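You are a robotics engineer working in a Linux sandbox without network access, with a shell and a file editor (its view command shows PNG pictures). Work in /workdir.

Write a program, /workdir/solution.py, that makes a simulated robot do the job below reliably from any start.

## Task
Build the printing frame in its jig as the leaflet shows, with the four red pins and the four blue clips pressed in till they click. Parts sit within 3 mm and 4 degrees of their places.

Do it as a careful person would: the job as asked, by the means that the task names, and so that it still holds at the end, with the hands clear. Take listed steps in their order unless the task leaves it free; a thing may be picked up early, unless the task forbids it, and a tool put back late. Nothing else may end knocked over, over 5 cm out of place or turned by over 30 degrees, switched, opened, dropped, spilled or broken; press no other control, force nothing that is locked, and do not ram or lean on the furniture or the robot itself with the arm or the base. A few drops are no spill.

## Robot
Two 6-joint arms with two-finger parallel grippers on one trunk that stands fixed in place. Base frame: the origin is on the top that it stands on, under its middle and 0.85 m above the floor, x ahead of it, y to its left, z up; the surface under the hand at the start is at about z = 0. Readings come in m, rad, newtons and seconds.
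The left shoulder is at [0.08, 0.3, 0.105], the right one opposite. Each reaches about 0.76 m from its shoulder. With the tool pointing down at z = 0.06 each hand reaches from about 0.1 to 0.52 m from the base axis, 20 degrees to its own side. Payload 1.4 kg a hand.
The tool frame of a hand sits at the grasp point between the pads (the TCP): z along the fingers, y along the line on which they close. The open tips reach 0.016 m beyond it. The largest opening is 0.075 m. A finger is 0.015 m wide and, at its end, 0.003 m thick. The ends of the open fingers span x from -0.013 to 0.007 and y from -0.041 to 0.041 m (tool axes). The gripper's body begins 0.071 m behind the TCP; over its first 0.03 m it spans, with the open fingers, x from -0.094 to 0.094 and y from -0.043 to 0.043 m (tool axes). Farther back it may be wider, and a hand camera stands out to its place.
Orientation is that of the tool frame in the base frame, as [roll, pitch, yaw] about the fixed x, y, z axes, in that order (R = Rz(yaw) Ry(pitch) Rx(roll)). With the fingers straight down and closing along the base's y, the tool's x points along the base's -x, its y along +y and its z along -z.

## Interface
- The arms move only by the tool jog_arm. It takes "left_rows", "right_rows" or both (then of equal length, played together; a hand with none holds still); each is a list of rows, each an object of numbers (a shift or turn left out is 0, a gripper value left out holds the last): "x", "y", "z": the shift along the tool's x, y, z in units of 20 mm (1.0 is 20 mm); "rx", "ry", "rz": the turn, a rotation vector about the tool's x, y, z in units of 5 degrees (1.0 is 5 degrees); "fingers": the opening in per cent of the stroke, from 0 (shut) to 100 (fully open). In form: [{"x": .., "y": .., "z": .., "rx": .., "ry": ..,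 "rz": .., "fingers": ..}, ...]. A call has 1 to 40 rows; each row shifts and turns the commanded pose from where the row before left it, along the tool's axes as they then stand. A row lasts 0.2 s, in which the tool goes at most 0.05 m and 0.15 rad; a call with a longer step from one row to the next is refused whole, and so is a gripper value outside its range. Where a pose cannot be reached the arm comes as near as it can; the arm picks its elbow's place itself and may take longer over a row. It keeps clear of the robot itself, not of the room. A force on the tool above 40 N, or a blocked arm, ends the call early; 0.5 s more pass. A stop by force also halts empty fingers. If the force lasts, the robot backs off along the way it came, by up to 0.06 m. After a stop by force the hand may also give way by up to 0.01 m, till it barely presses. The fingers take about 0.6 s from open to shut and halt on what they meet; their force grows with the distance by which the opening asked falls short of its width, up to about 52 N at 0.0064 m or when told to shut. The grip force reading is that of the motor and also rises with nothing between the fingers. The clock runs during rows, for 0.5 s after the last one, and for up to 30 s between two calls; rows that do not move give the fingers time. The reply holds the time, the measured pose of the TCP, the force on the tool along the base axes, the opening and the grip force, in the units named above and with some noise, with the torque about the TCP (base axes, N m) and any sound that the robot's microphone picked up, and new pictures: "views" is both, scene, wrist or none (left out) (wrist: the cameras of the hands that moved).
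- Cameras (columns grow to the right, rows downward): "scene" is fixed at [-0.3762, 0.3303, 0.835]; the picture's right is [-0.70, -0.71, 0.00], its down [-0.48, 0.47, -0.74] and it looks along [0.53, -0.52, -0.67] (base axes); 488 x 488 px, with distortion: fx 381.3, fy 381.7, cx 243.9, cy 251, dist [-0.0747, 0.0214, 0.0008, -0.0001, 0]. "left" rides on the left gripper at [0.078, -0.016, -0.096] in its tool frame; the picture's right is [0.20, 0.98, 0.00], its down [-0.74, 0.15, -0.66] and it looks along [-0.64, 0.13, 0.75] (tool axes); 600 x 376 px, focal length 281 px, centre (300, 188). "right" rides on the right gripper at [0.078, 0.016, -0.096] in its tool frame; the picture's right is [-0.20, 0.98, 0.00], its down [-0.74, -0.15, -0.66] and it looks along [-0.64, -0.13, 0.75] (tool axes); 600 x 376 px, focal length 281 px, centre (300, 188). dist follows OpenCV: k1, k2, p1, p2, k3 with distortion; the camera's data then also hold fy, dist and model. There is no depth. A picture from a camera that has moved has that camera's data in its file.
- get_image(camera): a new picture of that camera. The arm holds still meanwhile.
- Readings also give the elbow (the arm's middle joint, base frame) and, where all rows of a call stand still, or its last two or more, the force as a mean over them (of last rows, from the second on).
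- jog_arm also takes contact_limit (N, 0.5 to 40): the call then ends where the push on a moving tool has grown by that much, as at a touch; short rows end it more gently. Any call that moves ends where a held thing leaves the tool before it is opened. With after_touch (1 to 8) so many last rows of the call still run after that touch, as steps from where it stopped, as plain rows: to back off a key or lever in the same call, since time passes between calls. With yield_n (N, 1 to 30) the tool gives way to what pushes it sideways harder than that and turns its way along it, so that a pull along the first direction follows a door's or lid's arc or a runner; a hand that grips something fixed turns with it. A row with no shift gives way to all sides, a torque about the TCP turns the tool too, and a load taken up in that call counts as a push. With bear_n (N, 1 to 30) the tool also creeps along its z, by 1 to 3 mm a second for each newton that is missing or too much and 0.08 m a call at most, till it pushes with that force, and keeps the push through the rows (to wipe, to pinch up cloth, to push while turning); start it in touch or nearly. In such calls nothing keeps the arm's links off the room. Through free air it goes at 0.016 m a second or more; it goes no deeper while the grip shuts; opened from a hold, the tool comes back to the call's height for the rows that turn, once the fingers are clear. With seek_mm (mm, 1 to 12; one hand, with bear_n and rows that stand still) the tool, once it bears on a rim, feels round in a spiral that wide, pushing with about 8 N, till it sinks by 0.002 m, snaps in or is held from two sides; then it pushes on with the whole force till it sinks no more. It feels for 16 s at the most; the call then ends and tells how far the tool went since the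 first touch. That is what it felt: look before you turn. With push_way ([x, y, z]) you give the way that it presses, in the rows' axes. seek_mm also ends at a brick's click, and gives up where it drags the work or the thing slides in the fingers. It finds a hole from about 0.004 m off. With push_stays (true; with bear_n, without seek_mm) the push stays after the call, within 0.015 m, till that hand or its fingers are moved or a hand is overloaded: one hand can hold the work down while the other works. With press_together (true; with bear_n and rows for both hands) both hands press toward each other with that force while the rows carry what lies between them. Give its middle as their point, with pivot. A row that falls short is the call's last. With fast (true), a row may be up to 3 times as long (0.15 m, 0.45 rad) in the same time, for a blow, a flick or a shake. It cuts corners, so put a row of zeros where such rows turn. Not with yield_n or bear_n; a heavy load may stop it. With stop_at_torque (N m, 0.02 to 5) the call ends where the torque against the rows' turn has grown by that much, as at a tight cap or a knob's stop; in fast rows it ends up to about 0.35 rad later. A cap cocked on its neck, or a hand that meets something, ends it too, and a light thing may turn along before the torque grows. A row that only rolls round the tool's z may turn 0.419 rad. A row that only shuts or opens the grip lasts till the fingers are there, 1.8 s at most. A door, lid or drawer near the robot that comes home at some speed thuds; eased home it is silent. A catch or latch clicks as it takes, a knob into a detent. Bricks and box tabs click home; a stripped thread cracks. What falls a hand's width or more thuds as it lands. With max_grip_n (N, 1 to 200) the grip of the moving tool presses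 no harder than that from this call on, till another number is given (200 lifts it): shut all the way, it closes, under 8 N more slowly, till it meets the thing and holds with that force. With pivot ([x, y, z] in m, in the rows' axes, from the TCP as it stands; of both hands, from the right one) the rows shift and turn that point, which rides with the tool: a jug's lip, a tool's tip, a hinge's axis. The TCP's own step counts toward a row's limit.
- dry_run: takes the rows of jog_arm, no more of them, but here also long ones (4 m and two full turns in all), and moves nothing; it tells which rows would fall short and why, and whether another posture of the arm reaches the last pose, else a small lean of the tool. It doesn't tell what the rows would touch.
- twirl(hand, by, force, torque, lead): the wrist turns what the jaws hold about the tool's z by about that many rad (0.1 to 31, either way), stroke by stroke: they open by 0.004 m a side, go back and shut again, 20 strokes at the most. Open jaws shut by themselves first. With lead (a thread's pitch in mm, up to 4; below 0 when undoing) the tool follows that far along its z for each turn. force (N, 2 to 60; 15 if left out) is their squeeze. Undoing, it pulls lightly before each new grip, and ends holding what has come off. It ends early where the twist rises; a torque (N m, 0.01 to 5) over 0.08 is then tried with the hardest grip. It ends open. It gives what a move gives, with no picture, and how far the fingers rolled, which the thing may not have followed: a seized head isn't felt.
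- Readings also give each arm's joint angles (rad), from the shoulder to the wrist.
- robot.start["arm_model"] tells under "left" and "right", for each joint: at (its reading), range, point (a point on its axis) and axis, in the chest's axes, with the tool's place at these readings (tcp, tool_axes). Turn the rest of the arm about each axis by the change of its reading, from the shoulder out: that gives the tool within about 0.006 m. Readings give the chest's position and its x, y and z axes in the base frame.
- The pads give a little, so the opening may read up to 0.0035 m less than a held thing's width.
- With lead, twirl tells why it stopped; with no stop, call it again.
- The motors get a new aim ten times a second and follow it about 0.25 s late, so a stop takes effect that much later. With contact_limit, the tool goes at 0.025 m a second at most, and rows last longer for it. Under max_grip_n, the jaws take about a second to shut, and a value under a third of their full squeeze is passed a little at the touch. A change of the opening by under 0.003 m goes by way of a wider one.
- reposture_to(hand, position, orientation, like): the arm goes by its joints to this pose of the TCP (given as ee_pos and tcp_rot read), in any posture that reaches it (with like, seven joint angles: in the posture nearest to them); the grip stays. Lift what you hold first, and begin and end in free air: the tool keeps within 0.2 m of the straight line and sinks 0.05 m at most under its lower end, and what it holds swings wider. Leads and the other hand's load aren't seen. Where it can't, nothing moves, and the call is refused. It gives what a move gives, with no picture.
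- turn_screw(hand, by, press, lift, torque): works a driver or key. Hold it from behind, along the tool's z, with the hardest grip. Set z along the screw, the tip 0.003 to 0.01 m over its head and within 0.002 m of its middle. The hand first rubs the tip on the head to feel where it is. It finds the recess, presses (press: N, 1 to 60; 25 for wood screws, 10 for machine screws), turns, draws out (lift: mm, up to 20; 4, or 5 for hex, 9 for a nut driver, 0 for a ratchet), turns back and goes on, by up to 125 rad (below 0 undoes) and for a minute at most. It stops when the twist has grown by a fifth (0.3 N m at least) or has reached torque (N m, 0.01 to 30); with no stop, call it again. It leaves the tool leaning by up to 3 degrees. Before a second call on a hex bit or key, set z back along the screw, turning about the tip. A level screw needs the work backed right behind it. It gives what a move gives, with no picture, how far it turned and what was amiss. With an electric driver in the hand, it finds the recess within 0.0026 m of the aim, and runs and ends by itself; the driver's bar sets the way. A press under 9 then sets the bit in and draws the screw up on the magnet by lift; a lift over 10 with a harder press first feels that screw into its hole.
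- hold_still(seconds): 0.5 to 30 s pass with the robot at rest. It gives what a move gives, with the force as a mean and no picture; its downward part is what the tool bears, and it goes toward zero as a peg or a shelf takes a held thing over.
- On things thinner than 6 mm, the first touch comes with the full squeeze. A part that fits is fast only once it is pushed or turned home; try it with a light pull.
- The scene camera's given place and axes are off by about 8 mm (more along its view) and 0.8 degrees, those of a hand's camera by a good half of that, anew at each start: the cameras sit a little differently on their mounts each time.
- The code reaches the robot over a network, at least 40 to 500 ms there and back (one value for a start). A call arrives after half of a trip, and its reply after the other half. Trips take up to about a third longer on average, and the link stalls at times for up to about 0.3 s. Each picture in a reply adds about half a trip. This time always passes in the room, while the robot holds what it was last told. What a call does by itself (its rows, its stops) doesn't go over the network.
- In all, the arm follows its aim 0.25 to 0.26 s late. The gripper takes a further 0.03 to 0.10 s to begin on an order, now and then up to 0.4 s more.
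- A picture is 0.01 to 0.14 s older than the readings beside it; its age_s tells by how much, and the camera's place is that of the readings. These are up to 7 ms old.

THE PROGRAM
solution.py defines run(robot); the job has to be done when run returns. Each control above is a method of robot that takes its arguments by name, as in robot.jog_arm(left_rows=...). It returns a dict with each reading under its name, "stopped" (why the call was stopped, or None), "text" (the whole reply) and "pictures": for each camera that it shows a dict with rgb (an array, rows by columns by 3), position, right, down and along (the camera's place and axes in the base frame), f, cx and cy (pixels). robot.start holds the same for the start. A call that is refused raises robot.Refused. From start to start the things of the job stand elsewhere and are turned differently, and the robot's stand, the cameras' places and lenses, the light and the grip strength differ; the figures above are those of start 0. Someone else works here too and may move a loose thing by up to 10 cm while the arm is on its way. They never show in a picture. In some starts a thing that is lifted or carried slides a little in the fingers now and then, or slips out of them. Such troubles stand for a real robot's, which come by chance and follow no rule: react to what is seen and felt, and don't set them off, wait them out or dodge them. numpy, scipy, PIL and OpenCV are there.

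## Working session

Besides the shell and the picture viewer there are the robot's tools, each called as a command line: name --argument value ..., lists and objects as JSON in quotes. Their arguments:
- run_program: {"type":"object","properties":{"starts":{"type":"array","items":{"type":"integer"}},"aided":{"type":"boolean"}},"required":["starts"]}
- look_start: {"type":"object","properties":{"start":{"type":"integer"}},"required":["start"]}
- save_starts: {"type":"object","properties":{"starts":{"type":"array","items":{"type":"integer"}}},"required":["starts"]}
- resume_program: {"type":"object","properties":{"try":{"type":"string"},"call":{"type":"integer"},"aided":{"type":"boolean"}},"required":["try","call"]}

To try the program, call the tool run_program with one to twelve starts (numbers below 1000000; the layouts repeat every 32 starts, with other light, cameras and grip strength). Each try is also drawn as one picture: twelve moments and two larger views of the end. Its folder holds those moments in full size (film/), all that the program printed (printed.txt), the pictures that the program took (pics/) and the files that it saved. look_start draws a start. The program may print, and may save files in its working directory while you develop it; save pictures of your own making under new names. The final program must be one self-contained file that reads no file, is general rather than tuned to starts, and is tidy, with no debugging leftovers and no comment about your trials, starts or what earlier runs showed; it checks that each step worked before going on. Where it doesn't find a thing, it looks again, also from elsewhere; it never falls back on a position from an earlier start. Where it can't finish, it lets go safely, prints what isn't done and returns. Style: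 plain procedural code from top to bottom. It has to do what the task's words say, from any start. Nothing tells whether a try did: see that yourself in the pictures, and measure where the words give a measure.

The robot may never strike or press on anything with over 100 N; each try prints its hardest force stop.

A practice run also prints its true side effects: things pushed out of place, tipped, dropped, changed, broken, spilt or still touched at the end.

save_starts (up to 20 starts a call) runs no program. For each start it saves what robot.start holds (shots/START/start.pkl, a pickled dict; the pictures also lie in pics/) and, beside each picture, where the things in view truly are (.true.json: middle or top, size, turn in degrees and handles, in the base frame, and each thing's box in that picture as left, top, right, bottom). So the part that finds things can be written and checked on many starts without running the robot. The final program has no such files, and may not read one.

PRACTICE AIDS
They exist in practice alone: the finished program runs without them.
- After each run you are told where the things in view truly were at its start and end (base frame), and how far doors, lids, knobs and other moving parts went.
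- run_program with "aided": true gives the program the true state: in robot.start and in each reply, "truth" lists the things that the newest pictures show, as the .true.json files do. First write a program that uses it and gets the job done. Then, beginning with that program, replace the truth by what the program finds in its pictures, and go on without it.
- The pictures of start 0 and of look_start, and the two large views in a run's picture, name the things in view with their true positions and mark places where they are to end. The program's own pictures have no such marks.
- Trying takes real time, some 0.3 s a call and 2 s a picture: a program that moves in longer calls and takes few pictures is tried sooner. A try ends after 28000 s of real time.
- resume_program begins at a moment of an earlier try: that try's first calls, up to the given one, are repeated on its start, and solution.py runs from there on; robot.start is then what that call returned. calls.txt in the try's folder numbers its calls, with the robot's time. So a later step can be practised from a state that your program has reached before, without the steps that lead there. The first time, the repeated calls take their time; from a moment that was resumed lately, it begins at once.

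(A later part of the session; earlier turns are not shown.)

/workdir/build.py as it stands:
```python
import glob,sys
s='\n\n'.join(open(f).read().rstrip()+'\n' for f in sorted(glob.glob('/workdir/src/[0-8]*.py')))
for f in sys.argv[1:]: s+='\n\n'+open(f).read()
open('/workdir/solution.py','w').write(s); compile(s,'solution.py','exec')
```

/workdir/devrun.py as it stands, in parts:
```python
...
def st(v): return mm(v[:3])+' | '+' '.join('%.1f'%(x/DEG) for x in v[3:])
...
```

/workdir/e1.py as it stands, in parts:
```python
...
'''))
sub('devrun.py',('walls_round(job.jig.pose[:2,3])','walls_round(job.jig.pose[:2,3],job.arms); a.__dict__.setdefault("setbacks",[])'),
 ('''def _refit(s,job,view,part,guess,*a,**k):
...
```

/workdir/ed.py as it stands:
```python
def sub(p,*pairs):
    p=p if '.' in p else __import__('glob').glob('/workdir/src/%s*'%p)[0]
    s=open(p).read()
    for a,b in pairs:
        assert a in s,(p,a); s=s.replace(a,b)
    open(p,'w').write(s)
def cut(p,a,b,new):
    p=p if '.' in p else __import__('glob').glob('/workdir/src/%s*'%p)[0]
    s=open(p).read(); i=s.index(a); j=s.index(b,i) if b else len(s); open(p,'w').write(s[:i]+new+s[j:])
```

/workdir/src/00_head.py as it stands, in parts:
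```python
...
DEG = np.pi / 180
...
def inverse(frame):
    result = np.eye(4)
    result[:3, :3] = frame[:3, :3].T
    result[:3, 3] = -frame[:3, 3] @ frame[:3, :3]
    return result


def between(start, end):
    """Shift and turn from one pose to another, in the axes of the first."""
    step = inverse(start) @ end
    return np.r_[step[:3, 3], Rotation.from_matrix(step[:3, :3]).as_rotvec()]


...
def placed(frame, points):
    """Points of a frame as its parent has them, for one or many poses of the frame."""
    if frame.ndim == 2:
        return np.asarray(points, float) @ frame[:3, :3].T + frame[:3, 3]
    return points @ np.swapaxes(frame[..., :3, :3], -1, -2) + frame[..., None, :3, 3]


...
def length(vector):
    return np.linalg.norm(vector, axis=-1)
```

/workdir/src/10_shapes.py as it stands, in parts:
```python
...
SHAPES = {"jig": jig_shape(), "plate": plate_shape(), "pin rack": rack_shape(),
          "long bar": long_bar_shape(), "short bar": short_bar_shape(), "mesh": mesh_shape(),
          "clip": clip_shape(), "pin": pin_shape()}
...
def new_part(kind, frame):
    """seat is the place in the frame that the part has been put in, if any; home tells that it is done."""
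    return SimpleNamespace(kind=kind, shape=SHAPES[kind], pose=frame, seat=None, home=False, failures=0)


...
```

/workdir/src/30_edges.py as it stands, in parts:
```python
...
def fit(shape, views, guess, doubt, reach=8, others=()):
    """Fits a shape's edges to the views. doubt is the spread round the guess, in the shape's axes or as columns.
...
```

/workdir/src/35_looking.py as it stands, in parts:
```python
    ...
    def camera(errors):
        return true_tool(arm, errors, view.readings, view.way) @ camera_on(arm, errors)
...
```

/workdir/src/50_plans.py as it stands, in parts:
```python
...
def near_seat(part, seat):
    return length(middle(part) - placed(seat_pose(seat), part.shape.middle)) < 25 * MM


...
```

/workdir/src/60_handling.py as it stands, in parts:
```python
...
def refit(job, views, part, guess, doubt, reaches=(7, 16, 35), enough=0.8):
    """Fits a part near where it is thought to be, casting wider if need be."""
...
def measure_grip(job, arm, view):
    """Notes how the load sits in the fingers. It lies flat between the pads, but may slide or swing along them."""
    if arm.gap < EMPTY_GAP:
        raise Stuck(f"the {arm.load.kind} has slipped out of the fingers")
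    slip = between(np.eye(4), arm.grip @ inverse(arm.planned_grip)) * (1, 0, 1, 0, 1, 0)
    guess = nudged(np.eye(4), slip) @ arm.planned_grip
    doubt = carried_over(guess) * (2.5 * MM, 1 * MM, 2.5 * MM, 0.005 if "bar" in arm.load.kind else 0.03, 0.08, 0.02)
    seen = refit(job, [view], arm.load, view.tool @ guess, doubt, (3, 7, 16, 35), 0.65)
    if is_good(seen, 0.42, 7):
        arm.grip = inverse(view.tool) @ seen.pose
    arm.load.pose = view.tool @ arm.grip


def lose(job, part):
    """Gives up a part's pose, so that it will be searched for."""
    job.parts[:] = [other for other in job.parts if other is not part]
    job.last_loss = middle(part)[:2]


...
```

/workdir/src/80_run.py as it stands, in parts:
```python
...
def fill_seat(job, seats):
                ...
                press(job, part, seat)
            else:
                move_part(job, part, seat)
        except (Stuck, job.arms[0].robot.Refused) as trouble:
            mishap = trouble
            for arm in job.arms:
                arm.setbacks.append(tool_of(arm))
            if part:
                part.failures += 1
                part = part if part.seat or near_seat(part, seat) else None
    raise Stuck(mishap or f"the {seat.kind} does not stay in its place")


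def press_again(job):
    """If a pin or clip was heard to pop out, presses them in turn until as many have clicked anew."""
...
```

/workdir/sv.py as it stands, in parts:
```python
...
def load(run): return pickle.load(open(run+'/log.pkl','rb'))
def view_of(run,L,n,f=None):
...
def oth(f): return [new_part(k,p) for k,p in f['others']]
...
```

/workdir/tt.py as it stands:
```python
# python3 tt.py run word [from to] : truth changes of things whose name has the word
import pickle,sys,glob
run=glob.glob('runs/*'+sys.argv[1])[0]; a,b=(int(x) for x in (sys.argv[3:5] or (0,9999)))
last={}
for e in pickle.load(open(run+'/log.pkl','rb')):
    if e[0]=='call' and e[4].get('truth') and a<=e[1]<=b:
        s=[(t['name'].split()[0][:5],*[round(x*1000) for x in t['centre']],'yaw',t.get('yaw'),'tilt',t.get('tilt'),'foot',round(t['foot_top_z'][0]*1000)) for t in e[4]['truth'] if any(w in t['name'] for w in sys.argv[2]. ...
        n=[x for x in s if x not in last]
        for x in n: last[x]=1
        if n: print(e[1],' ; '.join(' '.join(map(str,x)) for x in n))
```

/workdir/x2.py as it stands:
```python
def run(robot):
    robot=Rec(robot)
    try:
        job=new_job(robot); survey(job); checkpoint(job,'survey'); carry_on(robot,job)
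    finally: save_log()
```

```bash
cd /workdir && export OMP_NUM_THREADS=1 && cat > t31.py <<'EOF'
# refit logged fits of a kind with the present code
from ev import *
kind=sys.argv[1]; R=[]
for run in sys.argv[2:]:
    L=load(run); gaps={e[1]:e[3]['gap'] for e in L if e[0]=='view'}
    for e in L:
        if e[0]=='fit' and e[3]['kind']==kind:
            f=e[3]; v=view_of(run,L,e[1],f); held=f['doubt'].ndim==2
            job=SimpleNamespace(jig=oth(f)[0],parts=oth(f)[1:])
            s=refit(job,[v],new_part(kind,f['guess']),f['guess'],f['doubt'],*([(3,7,16,35),.65] if held else []))
            d=between(f['pose'],s.pose); R.append((held,f['q'],s.quality,length(d[:3]),length(d[3:5])))
            if (length(d[:3])>.002 and max(f['q'],s.quality)>.5) or s.quality<.65<f['q']: print(run[5:],e[1],'held' if held else 'free','q %.2f -> %.2f/%d'%(f['q'],s.quality,s.hits),'old',st(between(f['guess'],f['pose'])),' new',st(between(f['guess'],s.pose)))
R=np.array(R)
for h in(0,1): r=R[(R[:,0]==h)&(R[:,1]>.5)]; print(h,len(r),'q',np.percentile(r[:,1],[5,25,50]),np.percentile(r[:,2],[5,25,50]),'d',np.percentile(r[:,3],[50,95])*1e3)
EOF
python3 t31.py pin runs/025_start18 runs/025_start0 runs/025_start5 runs/025_start17 runs/025_start3 > o1.txt & python3 ev.py redo runs/025_start{0,3,5,6,8,17,18,23} > o2.txt; wait; cat o1.txt o2.txt
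```

```text
025_start18 189 held q 0.71 -> 0.68/26 old 1.7 -11.3 -5.8 | -15.7 -0.9 0.8  new 0.3 0.3 -0.7 | 1.7 -0.2 0.1
025_start18 222 held q 0.80 -> 0.82/26 old 0.4 -8.5 -5.5 | -11.0 0.9 -0.4  new 0.2 -6.2 -5.4 | -7.4 0.6 -0.4
025_start18 455 held q 0.95 -> 0.74/24 old 0.9 -3.8 -4.6 | -5.0 -0.4 0.3  new 0.0 0.4 -1.1 | 1.5 0.0 -0.0
025_start0 265 held q 0.92 -> 0.90/20 old 1.8 -0.7 0.8 | -2.1 -4.1 0.1  new 0.1 0.3 0.1 | 0.3 0.1 0.1
025_start5 194 held q 1.00 -> 0.75/24 old 1.9 -9.9 -9.2 | -12.4 -0.9 0.5  new 0.1 0.6 -0.8 | 2.2 -0.1 0.1
025_start17 227 held q 0.78 -> 0.64/24 old -0.2 -0.0 0.3 | -0.1 -0.3 0.0  new -0.3 -0.0 0.5 | -0.1 -0.3 0.0
025_start17 295 free q 0.84 -> 0.56/34 old -0.1 8.7 -5.4 | 28.1 0.7 -0.7  new 2.6 -11.5 -5.1 | -18.9 -5.5 -0.1
025_start3 210 held q 0.87 -> 0.87/23 old -0.2 0.1 0.0 | 0.2 0.3 0.1  new -2.2 -0.0 0.5 | 0.1 2.7 0.0
0 45 q [0.8309 0.9249 0.9625] [0.8163 0.8975 0.9549] d [0.4153 1.1805]
1 189 q [0.723  0.8416 0.9345] [0.7399 0.8508 0.9093] d [0.4721 1.2969]
38 views 31s
025_start0
   off
   12 2 -1
MB 225
41 views 24s
025_start3
   off
   -7 -6 -1
   OFF pin [0.219 0.219] e 6 3 1 yaw 0 tilt 90/91
   OFF pin [0.531 0.129] e 6 -1 -2 yaw 0 tilt 0/0
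   OFF pin [0.178 0.258] e 6 3 2 yaw 0 tilt 178/180
MB 250
38 views 26s
025_start5
   off
   -3 -2 -0
   OFF pin [0.226 0.232] e 5 1 -2 yaw 0 tilt 0/0
   OFF pin [0.189 0.214] e 5 1 -1 yaw 0 tilt 0/0
MB 280
37 views 23s
025_start6
   off
   3 -1 -1
MB 280
38 views 24s
025_start8
   off
   -0 -4 -2
MB 298
36 views 22s
025_start17
   off
   -10 -7 0
MB 298
38 views 35s
025_start18
   off
   -19 -5 -0
MB 299
40 views 38s
025_start23
   off
   -12 -2 -1
MB 299
```

```bash
cd /workdir && export OMP_NUM_THREADS=1 && cat > t32.py <<'EOF'
from ev import *
for run,n in [('025_start18',189),('025_start18',222),('025_start18',455),('025_start5',194),('025_start17',227),('025_start3',210),('025_start17',295)]:
    run='runs/'+run; L=load(run)
    f=[e for e in L if e[0]=='fit' and e[1]==n and e[3]['kind']=='pin'][0][3]; v=view_of(run,L,n,f)
    sight=placed(inverse(f['guess']),v.camera[:3,3]); print(run,n,'view angle %.0f'%(np.arccos(sight[2]/length(sight))/DEG))
    for reach in(3,7,16):
        s=fit(SHAPES['pin'],[v],f['guess'],f['doubt']*max(1,reach/10),reach,oth(f)); print('   ',reach,'q%.2f/%d'%(s.quality,s.hits),st(between(f['guess'],s.pose)))
EOF
python3 t32.py; python3 tt.py 025_start17 pin 290 300;  python3 zv.py 025_start17 295,227 pin
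```

```text
runs/025_start18 189 view angle 14
    3 q0.64/25 0.3 0.6 -0.8 | 2.2 -0.1 0.1
    7 q0.68/26 0.3 0.3 -0.7 | 1.7 -0.2 0.1
    16 q0.61/23 0.3 0.7 -1.1 | 2.6 -0.2 0.2
runs/025_start18 222 view angle 15
    3 q0.62/23 0.1 0.2 0.1 | 0.8 -0.0 0.0
    7 q0.62/23 0.1 0.3 0.1 | 0.9 0.0 0.0
    16 q0.62/22 0.0 0.7 0.4 | 1.5 0.0 -0.0
runs/025_start18 455 view angle 8
    3 q0.74/24 0.0 0.4 -1.1 | 1.5 0.0 -0.0
    7 q0.74/24 -0.0 0.6 -1.0 | 1.8 0.1 -0.0
    16 q0.90/30 0.6 -3.1 -3.3 | -4.0 -0.3 0.2
runs/025_start5 194 view angle 13
    3 q0.75/24 0.1 0.6 -0.8 | 2.2 -0.1 0.1
    7 q0.73/23 0.1 0.6 -0.8 | 2.2 -0.1 0.1
    16 q0.75/23 0.3 0.5 -1.3 | 2.4 -0.2 0.2
runs/025_start17 227 view angle 30
    3 q0.63/24 -0.2 -0.0 0.3 | -0.1 -0.3 0.0
    7 q0.63/24 -0.2 -0.0 0.3 | -0.1 -0.3 0.0
    16 q0.64/24 -0.3 -0.0 0.5 | -0.1 -0.3 0.0
runs/025_start3 210 view angle 57
    3 q0.87/23 -2.2 -0.0 0.5 | 0.1 2.7 0.0
    7 q0.87/23 -2.2 -0.0 0.5 | 0.0 2.7 -0.0
    16 q0.91/27 -3.5 -0.0 1.0 | 0.4 3.1 0.1
runs/025_start17 295 view angle 18
    3 q0.47/31 0.5 0.1 -1.1 | 4.0 -1.6 0.0
    7 q0.47/31 0.4 0.2 -1.1 | 4.2 -1.5 0.1
    16 q0.45/34 1.0 -0.8 -1.9 | 2.7 -2.6 0.3
290 red 176 -186 62 yaw 37.0 tilt 2 foot 45 ; red 347 -414 35 yaw 87.0 tilt 0 foot 19 ; red 347 -184 35 yaw -59.0 tilt 1 foot 18 ; red 176 -414 36 yaw 14.0 tilt 0 foot 19
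291 red 191 9 35 yaw 57.0 tilt 53 foot 15
292 red 191 8 12 yaw 57.0 tilt 53 foot -9
293 red 187 8 8 yaw 81.0 tilt 84 foot -6
```

View /workdir/v/a.png

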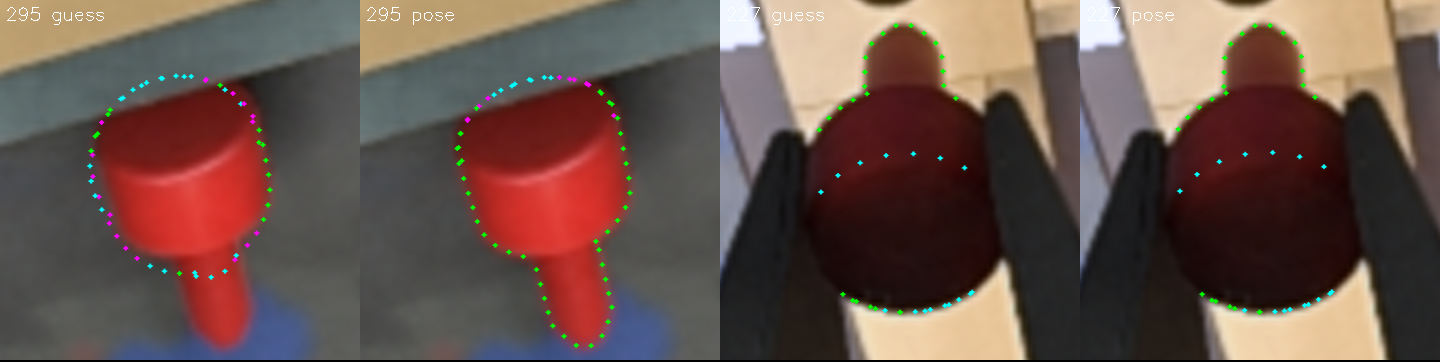

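```bash
cd /workdir && export OMP_NUM_THREADS=1 && python3 - <<'EOF'
from ed import *
sub('60',('(3, 7, 16, 35), 0.65)','(3, 7, 16, 35), 0.58)'))
EOF
python3 t7.py $(seq 0 15) > o1.txt 2>&1 & python3 t7.py $(seq 16 31) > o2.txt 2>&1; wait; cat o1.txt o2.txt
```

```text
0 5s | r1 r1 | r1 r1 | r4t28 r3t10 l2t10 l1 | l2t10 | r3t11 r3t10e r8t28e r1
1 3s | r2 r1 | r1 r1 | r3t20 l5t35 l2t10 l1 | l1 | r6t25 r1 r7t28
2 6s | r2 r1t17 | r1 r8S r2 | r2t10 r2 l2t10 l1 | l2t10 | r7t26e r4t28 r8t22e r2
3 12s | r2 r1 | r8t4S r1 r1 | l19t30k20S r9t35 r1 l8t35 r9t36 | l2t10 | r9t28e r1 r9t35 r5t23
4 4s | r1 r2 | r1 r1 | r1 r1 r2t10 l1 | l2t10 | r1 r1 r5t22 r4t25
5 3s | r1 r1 | r1 r1 | r6t28 r1 l2t10 l6t3 | l2t10 | r4t20 r1 r7t28 r4t20
6 13s | r1 r1t15 | r1 r7S r1 | r2 r1 r2t10 r2 | r2t10 | r13t35k22 r14t36S r1 r5t19 r1
7 6s | r1 r1 | r1 r10t21S r2 | r2t10 r1 r7t28 l1 | l2t10 | r1 r1 r6t28 r1
8 5s | r2 r1 | r1 r2 | r4t20 l5t28 l2t10 l2t10 | l1 | r5t12 r1 r11t35k10 r7t35e
9 5s | r5t20 r1 | r8S r1 r1 | r3t10 l3t20 l1t10 | l1 | r3t10 r3e r6t28 r1
10 4s | r3t9 r1 | r1 r1 | r2t10 l2t10 l2t10 l1t4 | l1 | r2t10 r1 r6t18e r1
11 5s | r1 r3t20 | r1 r1 | r3t20 r1 l2t10 l1 | l2t10 | r4t28 r1 r2t10 r2t9
12 4s | r1 r1 | r1 r1 | r3t20 r2 l2t10 l1 | l2t10 | r2t13 r2t10 r4t20 r1
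13 7s | r2 r1 | r1 r1 | r1 r2 l4t33 l1 | l2t10 | r4t18 r2t3 r10t26k22 r4t19
14 5s | r1 r1 | r1t4 r8t34 | r1 r1 r2t10 r1 | r2t10 | r2 r6t20e r4t20 r1
15 6s | r1 r1 | r1t10 r8t5S r2 | r1 r2t10 r2 l2t10 | r1 | r5t20e r2 r1 r3t10e
16 5s | r1 r1 | r1 r1 | r1 r1 r1t10 l2t10 | r2t10 | r1
17 8s | r1 r6 | r8t10S r2 r1 | r6 r1 r1 r1 | r1 | r7t28 r1 r8t27 r16t35k22S r1
18 7s | r1 r1 | r1 r1t10 | r1 r1 l5t35 l2t10 | r2t10 | r11t35e r4t20 r19t40k34S r1 r2t10
19 5s | r1 r1 | r8S r2t10 r1 | r1 r2t10 r3t20 l5t24 | r2 | r2t10 r2 r3t11 r5t20e
20 11s | r1 r1 | r1 r1 | r1 r1 r2 r12t37 | r1 | r10t28e r1 r5t20 r1
21 3s | r2 r1 | r1 r1 | r1 r2 r9t28 l1 | l2t10 | r1 r1 r6t21 r4t20
22 6s | r2 r1 | r9t23S r1 r1 | r1 l3t20 l1t10 l1 | l1 | r2t10 r1 r4t20 r1
23 8s | r11t35 r1 | r1 r1 | r1 r1 r2t10 r1 | r2t10 | r13t21ek34 r1 r5t18 r2t10
24 3s | r2 r1 | r1 r1 | l9t35 l2t10 l1t10 l1 | l1 | r1 r1 r2t10 r1
25 3s | r1 r2t10 | r1 r1 | r4t28 r3t20 l2t10 l1t10 | l2t10 | r2t10 r1 r9t35
26 9s | r1 r1 | r1 r1 | r2t10 r1 r2t10 l2t10 | r2t10 | r10t35e r3t10 r16t36k10S r1t12 r2t10
27 8s | r1 r1 | r1 r8t10S r1 | r2t10 r2 r2t10 r1 | r2t10 | r7t24e r2t10 r13t30k22 r1
28 6s | r1 r1 | r1 r1 | r2 r1 r2t10 l1 | l2t10 | r1 r1 r9t35 r5t25
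29 8s | r1 r1 | r1t10 r2t10 | r1 r2t10 l2t10 l1 | r2t10 | r2t10 r3t19 r9t27k22 r2
30 5s | r1t5 r1 | r12t35S r2 r1 | r3t10 r2t10 l2t10 l1 | l2t10 | r3t19 r2 r1 r1
31 7s | r2 r1 | r7S r1 r1 | r1 r1 l2t10 l1 | l1 | r2t10 r2t10 r7t28e r1
```

```bash
cd /workdir && python3 - <<'EOF'
from ed import *
sub('80',('''                part.failures += 1
                part = part if part.seat or near_seat(part, seat) else None
''','''                part.failures += 1
                if not (part.seat or near_seat(part, seat)):
                    if part.failures % 3 == 0:
                        lose(job, part)
                    part = None
'''))
sub('devrun.py',('cap=10','cap=14'))
EOF
python3 build.py devrun.py x2.py
```

```text
(no output)
```

run_program --starts '[67,81,82,87,66,71,84,90]' --aided true

```text
start 67: the program ran to its end; ended at 1396 s after 395 calls; force stops 0; side effects: fr pin2 is still touched; picture: runs/027_start67/film.png
truly, at the start (base frame, m): long frame bar middle [0.313, -0.563, 0.024], turned 90.0 degrees; short frame bar middle [0.415, -0.355, 0.02], turned -180.0 degrees; long frame bar middle [0.263, -0.46, 0.024], turned 90.0 degrees; short frame bar middle [0.525, -0.412, 0.02], turned 178.0 degrees; yellow mesh panel middle [0.427, 0.145, 0.016], turned -90.0 degrees; red corner pin middle [0.219, 0.219, 0.009], turned 178.0 degrees; blue mesh clip middle [0.548, -0.558, 0.006], turned -124.0 degrees; red corner pin middle [0.531, 0.129, 0.017], turned -22.0 degrees; blue mesh clip middle [0.076, -0.485, 0.005], turned 150.0 degrees; red corner pin middle [0.178, 0.258, 0.017], turned -31.0 degrees; blue mesh clip middle [0.457, -0.606, 0.011], turned 154.0 degrees; red corner pin middle [0.131, -0.133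, 0.017], turned -161.0 degrees; blue mesh clip middle [0.6, -0.468, 0.005], turned 25.0 degrees; mesh panel board middle [0.387, 0.145, 0.016], turned -90.0 degrees; front panel of the first station middle [0.127, -0.782, 0.0], its own corners [[0.088, -0.624, 0.0], [0.084, -0.925, 0.0], [0.19, -0.949, 0.0], [0.202, -0.63, 0.0]], 100% lying open; sample screen middle [0.425, 0.47, 0.013], turned -90.0 degrees
truly, at the end (base frame, m): long frame bar middle [0.398, -0.151, 0.033], turned 90.0 degrees; short frame bar middle [0.314, -0.036, 0.033], turned 180.0 degrees; long frame bar middle [0.228, -0.151, 0.037], turned -90.0 degrees; short frame bar middle [0.313, -0.266, 0.029], turned 0.0 degrees; yellow mesh panel middle [0.427, 0.145, 0.016], turned -90.0 degrees; red corner pin middle [0.228, -0.266, 0.036], turned 45.0 degrees; blue mesh clip middle [0.548, -0.558, 0.006], turned -124.0 degrees; red corner pin middle [0.398, -0.036, 0.035], turned -63.0 degrees; blue mesh clip middle [0.076, -0.485, 0.005], turned 150.0 degrees; red corner pin middle [0.231, -0.035, 0.055], turned 172.0 degrees; blue mesh clip middle [0.457, -0.606, 0.011], turned 154.0 degrees; red corner pin middle [0.398, -0.266, 0.036], turned 159.0 degrees; blue mesh clip middle [0.6, -0.468, 0.005], turned 25.0 degrees; frame jig middle [0.312, -0.15, 0.013], turned -90.0 degrees; mesh panel board middle [0.387, 0.145, 0.016], turned -90.0 degrees; small squeegee middle [0.252, 0.473, 0.028], turned -91.0 degrees
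too many: the pin does not go into its place

start 81: the program ran to its end; ended at 1250 s after 448 calls; force stops 0; side effects: none; picture: runs/027_start81/film.png
truly, at the start (base frame, m): long frame bar middle [0.161, -0.61, 0.024], turned -90.0 degrees; short frame bar middle [0.353, -0.502, 0.02], turned -176.0 degrees; long frame bar middle [0.213, -0.61, 0.024], turned 90.0 degrees; short frame bar middle [0.447, -0.578, 0.02], turned 175.0 degrees; yellow mesh panel middle [0.373, 0.001, 0.016], turned 4.0 degrees; red corner pin middle [0.2, 0.008, 0.012], turned 55.0 degrees; blue mesh clip middle [0.086, -0.617, 0.005], turned 144.0 degrees; red corner pin middle [0.146, -0.032, 0.017], turned 151.0 degrees; blue mesh clip middle [0.341, -0.754, 0.011], turned 130.0 degrees; red corner pin middle [0.355, -0.125, 0.025], turned -38.0 degrees; blue mesh clip middle [0.534, -0.68, 0.006], turned 95.0 degrees; red corner pin middle [0.409, -0.204, 0.017], turned 15.0 degrees; blue mesh clip middle [0.455, -0.653, 0.013], turned 90.0 degrees; sample screen middle [0.375, 0.32, 0.013], turned -90.0 degrees; frame bar board middle [0.301, -0.61, 0.004], turned -90.0 degrees; small squeegee middle [0.187, 0.32, 0.034], turned -90.0 degrees
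truly, at the end (base frame, m): long frame bar middle [0.176, -0.3, 0.032], turned -90.0 degrees; short frame bar middle [0.261, -0.184, 0.028], turned -180.0 degrees; long frame bar middle [0.347, -0.299, 0.032], turned 90.0 degrees; short frame bar middle [0.261, -0.415, 0.028], turned 0.0 degrees; yellow mesh panel middle [0.261, -0.298, 0.044], turned -90.0 degrees; red corner pin middle [0.346, -0.414, 0.035], turned -42.0 degrees; blue mesh clip middle [0.18, -0.35, 0.045], turned 90.0 degrees; red corner pin middle [0.347, -0.184, 0.035], turned 71.0 degrees; blue mesh clip middle [0.344, -0.349, 0.045], turned 90.0 degrees; red corner pin middle [0.176, -0.185, 0.035], turned 22.0 degrees; blue mesh clip middle [0.179, -0.25, 0.045], turned 90.0 degrees; red corner pin middle [0.177, -0.415, 0.035], turned 15.0 degrees; blue mesh clip middle [0.344, -0.249, 0.045], turned -90.0 degrees; frame bar board middle [0.301, -0.61, 0.004], turned -90.0 degrees; small squeegee middle [0.187, 0.32, 0.034], turned -90.0 degrees; front panel of the first station middle [0.077, -0.932, 0.0], its own corners [[0.038, -0.774, 0.0], [0.034, -1.075, 0.0], [0.14, -1.099, 0.0], [0.152, -0.78, 0.0]], 100% lying open
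The frame is built.

start 82: the program ran to its end; ended at 2092 s after 779 calls; force stops 4, the hardest at 40 N; side effects: panel e was pushed out of place; picture: runs/027_start82/film.png
truly, at the start (base frame, m): long frame bar middle [0.211, -0.56, 0.024], turned -90.0 degrees; short frame bar middle [0.516, -0.465, 0.02], turned 179.0 degrees; long frame bar middle [0.079, -0.557, 0.016], turned -93.0 degrees; short frame bar middle [0.378, -0.526, 0.02], turned 4.0 degrees; yellow mesh panel middle [0.427, 0.045, 0.016], turned -90.0 degrees; red corner pin middle [0.152, -0.149, 0.017], turned 67.0 degrees; blue mesh clip middle [0.544, -0.692, 0.009], turned -61.0 degrees; red corner pin middle [0.219, -0.044, 0.017], turned 67.0 degrees; blue mesh clip middle [0.33, -0.676, 0.013], turned -102.0 degrees; red corner pin middle [0.197, 0.159, 0.017], turned -38.0 degrees; blue mesh clip middle [0.424, -0.681, 0.013], turned -169.0 degrees; red corner pin middle [0.529, 0.036, 0.017], turned -67.0 degrees; blue mesh clip middle [0.57, -0.584, 0.006], turned -89.0 degrees; sample screen middle [0.425, 0.37, 0.013], turned -90.0 degrees; small squeegee middle [0.237, 0.37, 0.034], turned -90.0 degrees; frame bar board middle [0.351, -0.56, 0.004], turned -90.0 degrees
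truly, at the end (base frame, m): long frame bar middle [0.398, -0.25, 0.032], turned 90.0 degrees; short frame bar middle [0.312, -0.134, 0.028], turned -180.0 degrees; long frame bar middle [0.227, -0.249, 0.032], turned -90.0 degrees; short frame bar middle [0.312, -0.365, 0.028], turned 0.0 degrees; yellow mesh panel middle [0.314, -0.249, 0.052], turned -90.0 degrees; red corner pin middle [0.227, -0.364, 0.035], turned -13.0 degrees; blue mesh clip middle [0.395, -0.3, 0.045], turned 90.0 degrees; red corner pin middle [0.398, -0.365, 0.035], turned 25.0 degrees; blue mesh clip middle [0.395, -0.2, 0.045], turned 90.0 degrees; red corner pin middle [0.398, -0.135, 0.035], turned -99.0 degrees; blue mesh clip middle [0.228, -0.299, 0.05], turned -90.0 degrees; red corner pin middle [0.227, -0.134, 0.035], turned 133.0 degrees; blue mesh clip middle [0.228, -0.199, 0.049], turned 90.0 degrees; dotted fabric panel middle [0.289, -0.3, 0.047], its own corners [[0.235, -0.162, 0.059], [0.213, -0.399, 0.01], [0.321, -0.412, 0.0], [0.34, -0.177, 0.045]], 94% lying open; frame jig middle [0.312, -0.25, 0.013], turned -90.0 degrees; frame bar board middle [0.351, -0.56, 0.004], turned -90.0 degrees
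too many: the pin did not click

start 87: the program ran to its end; ended at 1630 s after 501 calls; force stops 0; side effects: none; picture: runs/027_start87/film.png
truly, at the start (base frame, m): long frame bar middle [0.238, -0.578, 0.024], turned -75.0 degrees; short frame bar middle [0.415, -0.455, 0.02], turned -180.0 degrees; long frame bar middle [0.576, -0.551, 0.017], turned -75.0 degrees; short frame bar middle [0.415, -0.519, 0.02], turned 0.0 degrees; yellow mesh panel middle [0.427, 0.045, 0.016], turned -90.0 degrees; red corner pin middle [0.163, -0.183, 0.017], turned 146.0 degrees; blue mesh clip middle [0.129, -0.589, 0.005], turned -77.0 degrees; red corner pin middle [0.208, -0.029, 0.017], turned -171.0 degrees; blue mesh clip middle [0.407, -0.7, 0.011], turned -6.0 degrees; red corner pin middle [0.169, -0.025, 0.017], turned -31.0 degrees; blue mesh clip middle [0.41, -0.618, 0.013], turned -159.0 degrees; red corner pin middle [0.501, -0.238, 0.017], turned 153.0 degrees; blue mesh clip middle [0.332, -0.71, 0.01], turned -87.0 degrees; sample screen middle [0.425, 0.37, 0.013], turned -90.0 degrees; small squeegee middle [0.237, 0.37, 0.034], turned -90.0 degrees; frame bar board middle [0.351, -0.56, 0.004], turned -90.0 degrees
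truly, at the end (base frame, m): long frame bar middle [0.228, -0.25, 0.032], turned -90.0 degrees; short frame bar middle [0.313, -0.134, 0.028], turned -180.0 degrees; long frame bar middle [0.398, -0.249, 0.032], turned 90.0 degrees; short frame bar middle [0.313, -0.365, 0.028], turned 0.0 degrees; yellow mesh panel middle [0.312, -0.249, 0.044], turned -90.0 degrees; red corner pin middle [0.228, -0.365, 0.036], turned 124.0 degrees; blue mesh clip middle [0.231, -0.3, 0.045], turned -90.0 degrees; red corner pin middle [0.398, -0.134, 0.035], turned -152.0 degrees; blue mesh clip middle [0.231, -0.2, 0.045], turned 90.0 degrees; red corner pin middle [0.228, -0.135, 0.035], turned -71.0 degrees; blue mesh clip middle [0.395, -0.299, 0.045], turned -90.0 degrees; red corner pin middle [0.398, -0.364, 0.035], turned -148.0 degrees; blue mesh clip middle [0.395, -0.199, 0.045], turned 91.0 degrees; frame bar board middle [0.349, -0.561, 0.004], turned -90.0 degrees; small squeegee middle [0.237, 0.37, 0.034], turned -90.0 degrees; front panel of the first station middle [0.127, -0.882, 0.0], its own corners [[0.088, -0.724, 0.0], [0.084, -1.025, 0.0], [0.19, -1.049, 0.0], [0.202, -0.73, 0.0]], 100% lying open
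truly, parts that move: first near wing screw turns from 0 (shut) to 180 (open) degrees: 0 at the start, 0 to 0 on the way, 0 at the end; first near register stop slides from -40 (shut) to 40 (open) mm: 0 at the start, 0 to 0 on the way, 0 at the end
The frame is built.

start 66: the program ran to its end; ended at 1117 s after 358 calls; force stops 0; side effects: none; picture: runs/027_start66/film.png
truly, at the start (base frame, m): long frame bar middle [0.16, -0.514, 0.02], turned 88.0 degrees; short frame bar middle [0.403, -0.34, 0.02], turned -2.0 degrees; long frame bar middle [0.263, -0.46, 0.024], turned 90.0 degrees; short frame bar middle [0.486, -0.424, 0.02], turned 7.0 degrees; yellow mesh panel middle [0.416, 0.156, 0.016], turned 77.0 degrees; red corner pin middle [0.244, 0.108, 0.017], turned -157.0 degrees; blue mesh clip middle [0.481, -0.6, 0.012], turned 74.0 degrees; red corner pin middle [0.273, 0.263, 0.025], turned 26.0 degrees; blue mesh clip middle [0.416, -0.608, 0.01], turned -159.0 degrees; red corner pin middle [0.219, 0.148, 0.017], turned -3.0 degrees; blue mesh clip middle [0.314, -0.607, 0.011], turned 109.0 degrees; red corner pin middle [0.268, 0.208, 0.026], turned 66.0 degrees; blue mesh clip middle [0.525, -0.502, 0.012], turned -120.0 degrees; mesh panel board middle [0.387, 0.145, 0.016], turned -90.0 degrees; front panel of the first station middle [0.127, -0.782, 0.0], its own corners [[0.088, -0.624, 0.0], [0.084, -0.925, 0.0], [0.19, -0.949, 0.0], [0.202, -0.63, 0.0]], 100% lying open; sample screen middle [0.425, 0.47, 0.013], turned -90.0 degrees
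truly, at the end (base frame, m): long frame bar middle [0.397, -0.149, 0.032], turned 90.0 degrees; short frame bar middle [0.312, -0.265, 0.028], turned 0.0 degrees; long frame bar middle [0.227, -0.149, 0.032], turned -90.0 degrees; short frame bar middle [0.311, -0.034, 0.028], turned 180.0 degrees; yellow mesh panel middle [0.311, -0.149, 0.044], turned 90.0 degrees; red corner pin middle [0.397, -0.264, 0.035], turned -175.0 degrees; red corner pin middle [0.397, -0.034, 0.035], turned 9.0 degrees; blue mesh clip middle [0.394, -0.199, 0.045], turned -88.0 degrees; blue mesh clip middle [0.394, -0.099, 0.045], turned -89.0 degrees; front panel of the first station middle [0.127, -0.782, 0.0], its own corners [[0.088, -0.624, 0.0], [0.084, -0.925, 0.0], [0.19, -0.949, 0.0], [0.202, -0.63, 0.0]], 100% lying open; small squeegee middle [0.237, 0.47, 0.034], turned -90.0 degrees; middle panel of the first station middle [0.29, -0.797, 0.0], its own corners [[0.25, -0.641, 0.0], [0.247, -0.94, 0.0], [0.351, -0.96, 0.0], [0.364, -0.65, 0.0]], 100% lying open; frame bar board middle [0.351, -0.46, 0.004], turned -90.0 degrees; first near wing screw middle [-0.112, -0.796, 0.025], turned to 0.0 degrees (shut 0.0, open 180.0); first near register stop middle [-0.107, -0.796, -0.007], slid to 0.0 (shut -0.04, open 0.04); sample screen middle [0.425, 0.47, 0.013], turned -90.0 degrees
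truly, parts that move: first near wing screw turns from 0 (shut) to 180 (open) degrees: 0 at the start, 0 to 0 on the way, 0 at the end; first near register stop slides from -40 (shut) to 40 (open) mm: 0 at the start, 0 to 0 on the way, 0 at the end
The frame is built.

start 71: the program ran to its end; ended at 1008 s after 359 calls; force stops 0; side effects: none; picture: runs/027_start71/film.png
truly, at the start (base frame, m): long frame bar middle [0.211, -0.46, 0.024], turned -90.0 degrees; short frame bar middle [0.499, -0.449, 0.02], turned -4.0 degrees; long frame bar middle [0.263, -0.46, 0.024], turned 90.0 degrees; short frame bar middle [0.41, -0.608, 0.017], turned -1.0 degrees; yellow mesh panel middle [0.427, 0.145, 0.016], turned -90.0 degrees; red corner pin middle [0.242, 0.082, 0.017], turned -131.0 degrees; blue mesh clip middle [0.324, -0.469, 0.013], turned -134.0 degrees; red corner pin middle [0.527, -0.064, 0.017], turned 162.0 degrees; blue mesh clip middle [0.351, -0.536, 0.013], turned 153.0 degrees; red corner pin middle [0.48, -0.052, 0.017], turned 161.0 degrees; blue mesh clip middle [0.126, -0.562, 0.005], turned -15.0 degrees; red corner pin middle [0.174, -0.021, 0.017], turned 0.0 degrees; blue mesh clip middle [0.552, -0.537, 0.006], turned 114.0 degrees; mesh panel board middle [0.387, 0.145, 0.016], turned -90.0 degrees; front panel of the first station middle [0.127, -0.782, 0.0], its own corners [[0.088, -0.624, 0.0], [0.084, -0.925, 0.0], [0.19, -0.949, 0.0], [0.202, -0.63, 0.0]], 100% lying open; sample screen middle [0.425, 0.47, 0.013], turned -90.0 degrees
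truly, at the end (base frame, m): long frame bar middle [0.398, -0.15, 0.032], turned 90.0 degrees; short frame bar middle [0.312, -0.266, 0.028], turned 0.0 degrees; long frame bar middle [0.227, -0.15, 0.032], turned -90.0 degrees; short frame bar middle [0.313, -0.035, 0.028], turned -180.0 degrees; yellow mesh panel middle [0.312, -0.151, 0.044], turned -90.0 degrees; red corner pin middle [0.227, -0.035, 0.035], turned -131.0 degrees; blue mesh clip middle [0.23, -0.1, 0.045], turned -90.0 degrees; red corner pin middle [0.398, -0.035, 0.035], turned 142.0 degrees; blue mesh clip middle [0.395, -0.2, 0.045], turned -90.0 degrees; red corner pin middle [0.398, -0.265, 0.035], turned 100.0 degrees; blue mesh clip middle [0.23, -0.2, 0.045], turned 90.0 degrees; red corner pin middle [0.227, -0.265, 0.035], turned -80.0 degrees; blue mesh clip middle [0.395, -0.1, 0.045], turned -91.0 degrees; small squeegee middle [0.237, 0.47, 0.034], turned -90.0 degrees; front panel of the first station middle [0.127, -0.782, 0.0], its own corners [[0.088, -0.624, 0.0], [0.084, -0.925, 0.0], [0.19, -0.949, 0.0], [0.202, -0.63, 0.0]], 100% lying open; middle panel of the first station middle [0.29, -0.797, 0.0], its own corners [[0.25, -0.641, 0.0], [0.247, -0.94, 0.0], [0.351, -0.96, 0.0], [0.364, -0.65, 0.0]], 100% lying open
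truly, parts that move: first near wing screw turns from 0 (shut) to 180 (open) degrees: 0 at the start, 0 to 0 on the way, 0 at the end
The frame is built.

start 84: the program ran to its end; ended at 1225 s after 406 calls; force stops 0; side effects: none; picture: runs/027_start84/film.png
truly, at the start (base frame, m): long frame bar middle [0.143, -0.612, 0.024], turned -92.0 degrees; short frame bar middle [0.35, -0.514, 0.02], turned 178.0 degrees; long frame bar middle [0.194, -0.614, 0.024], turned 88.0 degrees; short frame bar middle [0.347, -0.578, 0.02], turned -2.0 degrees; yellow mesh panel middle [0.348, -0.031, 0.016], turned -87.0 degrees; red corner pin middle [0.128, -0.105, 0.017], turned 66.0 degrees; blue mesh clip middle [0.065, -0.606, 0.005], turned 123.0 degrees; red corner pin middle [0.484, -0.039, 0.011], turned 91.0 degrees; blue mesh clip middle [0.299, -0.644, 0.013], turned -8.0 degrees; red corner pin middle [0.187, -0.01, 0.017], turned -122.0 degrees; blue mesh clip middle [0.537, -0.602, 0.005], turned 46.0 degrees; red corner pin middle [0.189, -0.05, 0.017], turned -169.0 degrees; blue mesh clip middle [0.448, -0.642, 0.013], turned -89.0 degrees; sample screen middle [0.375, 0.32, 0.013], turned -90.0 degrees; frame bar board middle [0.282, -0.617, 0.004], turned -92.0 degrees; small squeegee middle [0.187, 0.32, 0.034], turned -90.0 degrees
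truly, at the end (base frame, m): long frame bar middle [0.348, -0.301, 0.032], turned 90.0 degrees; short frame bar middle [0.263, -0.185, 0.028], turned -180.0 degrees; long frame bar middle [0.178, -0.301, 0.032], turned -90.0 degrees; short frame bar middle [0.263, -0.415, 0.028], turned 0.0 degrees; yellow mesh panel middle [0.263, -0.301, 0.044], turned -90.0 degrees; red corner pin middle [0.348, -0.186, 0.036], turned 47.0 degrees; blue mesh clip middle [0.181, -0.351, 0.045], turned 90.0 degrees; red corner pin middle [0.178, -0.186, 0.035], turned -172.0 degrees; blue mesh clip middle [0.181, -0.251, 0.045], turned 90.0 degrees; red corner pin middle [0.348, -0.416, 0.035], turned 158.0 degrees; blue mesh clip middle [0.345, -0.251, 0.045], turned 91.0 degrees; red corner pin middle [0.178, -0.416, 0.035], turned 111.0 degrees; blue mesh clip middle [0.345, -0.351, 0.045], turned -90.0 degrees; frame bar board middle [0.282, -0.617, 0.004], turned -92.0 degrees; small squeegee middle [0.206, 0.319, 0.027], turned -90.0 degrees; front panel of the first station middle [0.077, -0.932, 0.0], its own corners [[0.038, -0.774, 0.0], [0.034, -1.075, 0.0], [0.14, -1.099, 0.0], [0.152, -0.78, 0.0]], 100% lying open
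The frame is built.

start 90: the program ran to its end; ended at 1045 s after 359 calls; force stops 0; side effects: none; picture: runs/027_start90/film.png
truly, at the start (base frame, m): long frame bar middle [0.134, -0.554, 0.016], turned -96.0 degrees; short frame bar middle [0.491, -0.248, 0.012], turned -75.0 degrees; long frame bar middle [0.263, -0.56, 0.024], turned 90.0 degrees; short frame bar middle [0.478, -0.478, 0.02], turned 15.0 degrees; yellow mesh panel middle [0.427, 0.045, 0.016], turned -90.0 degrees; red corner pin middle [0.217, 0.097, 0.017], turned 20.0 degrees; blue mesh clip middle [0.434, -0.605, 0.013], turned 161.0 degrees; red corner pin middle [0.148, -0.115, 0.017], turned 155.0 degrees; blue mesh clip middle [0.566, -0.594, 0.006], turned 66.0 degrees; red corner pin middle [0.32, 0.106, 0.025], turned -70.0 degrees; blue mesh clip middle [0.358, -0.683, 0.013], turned -174.0 degrees; red corner pin middle [0.231, 0.155, 0.017], turned 18.0 degrees; blue mesh clip middle [0.516, -0.699, 0.012], turned -59.0 degrees; sample screen middle [0.425, 0.37, 0.013], turned -90.0 degrees; small squeegee middle [0.237, 0.37, 0.034], turned -90.0 degrees; frame bar board middle [0.351, -0.56, 0.004], turned -90.0 degrees
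truly, at the end (base frame, m): long frame bar middle [0.397, -0.25, 0.032], turned 90.0 degrees; short frame bar middle [0.312, -0.134, 0.028], turned -180.0 degrees; long frame bar middle [0.227, -0.25, 0.032], turned -90.0 degrees; short frame bar middle [0.311, -0.365, 0.028], turned 0.0 degrees; yellow mesh panel middle [0.313, -0.25, 0.044], turned -90.0 degrees; red corner pin middle [0.397, -0.365, 0.036], turned -60.0 degrees; blue mesh clip middle [0.23, -0.2, 0.045], turned -90.0 degrees; red corner pin middle [0.397, -0.135, 0.035], turned 54.0 degrees; blue mesh clip middle [0.394, -0.3, 0.045], turned 90.0 degrees; red corner pin middle [0.227, -0.135, 0.035], turned -30.0 degrees; blue mesh clip middle [0.394, -0.2, 0.045], turned -90.0 degrees; red corner pin middle [0.226, -0.365, 0.035], turned -145.0 degrees; blue mesh clip middle [0.23, -0.3, 0.045], turned 90.0 degrees; frame bar board middle [0.353, -0.555, 0.004], turned -89.0 degrees; front panel of the first station middle [0.127, -0.882, 0.0], its own corners [[0.088, -0.724, 0.0], [0.084, -1.025, 0.0], [0.19, -1.049, 0.0], [0.202, -0.73, 0.0]], 100% lying open; small squeegee middle [0.237, 0.37, 0.034], turned -90.0 degrees
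The frame is built.
```

```bash
cd /workdir
for s in 67 81 82 87 66 71 84 90; do echo "== $s"; grep "STUCK\|STOPPED\|SHORT" runs/027_start$s/trace.txt | cut -c1-130; done
```

```text
== 67
137 581s STUCK no way to grasp the pin was found
212 785s STUCK no way to grasp the pin was found
212 785s STUCK no way to grasp the pin was found
213 800s STUCK the left arm has no place to look from
215 815s STUCK no way to grasp the pin was found
215 815s STUCK no way to grasp the pin was found
215 815s STUCK no way to grasp the pin was found
225 885s STUCK something is in the way of the left hand
235 934s STUCK something is in the way of the left hand
243 972s STUCK something is in the way of the left hand
265 1079s STUCK no way to grasp the pin was found
265 1079s STUCK no way to grasp the pin was found
265 1079s STUCK no way to grasp the pin was found
293 1175s STUCK the pin did not click
395 1395s STUCK the pin does not go into its place
== 81
265 828s STUCK the mesh does not go into its place
309 939s STUCK the mesh does not go into its place
== 82
309 958s STUCK the mesh does not go into its place
360 1085s STUCK the mesh does not go into its place
445 1321s STUCK the mesh does not go into its place
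486 1450s STUCK the clip is no longer where it was
489 1455s STOPPED stopped in row 7 (right hand): the arm was blocked; the commanded pose is now the measured one
490 1456s STUCK the right arm was stopped: stopped in row 7 (right hand): the arm was blocked; the commanded pose is now the measu
676 1880s STOPPED stopped in row 1 (right hand): the force on the tool passed its limit at 40 N (the readings are from after the s
677 1881s STUCK the right arm was stopped: stopped in row 1 (right hand): the force on the tool passed its limit at 40 N (the read
694 1918s STOPPED stopped in row 4 (right hand): the force on the tool passed its limit at 40 N (the readings are from after the s
695 1919s STUCK the right arm was stopped: stopped in row 4 (right hand): the force on the tool passed its limit at 40 N (the read
696 1922s STUCK the pin did not click
708 1945s STUCK the pin did not click
720 1968s STUCK the pin did not click
730 1987s STOPPED stopped in row 4 (right hand): the force on the tool passed its limit at 40 N (the readings are from after the s
731 1988s STUCK the right arm was stopped: stopped in row 4 (right hand): the force on the tool passed its limit at 40 N (the read
732 1991s STUCK the pin did not click
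765 2066s STOPPED stopped in row 4 (right hand): the force on the tool passed its limit at 40 N (the readings are from after the s
766 2066s STUCK the right arm was stopped: stopped in row 4 (right hand): the force on the tool passed its limit at 40 N (the read
767 2069s STUCK the pin did not click
779 2092s STUCK the pin did not click
== 87
249 911s STUCK the mesh does not go into its place
296 1049s STUCK the mesh does not go into its place
394 1328s STUCK the fingers missed the clip
457 1489s STUCK the clip is no longer where it was
== 66
58 360s STUCK the long bar is no longer where it was
== 71
== 84
235 794s STUCK the pin does not go into its place
248 825s STUCK something is in the way of the right hand
== 90
```

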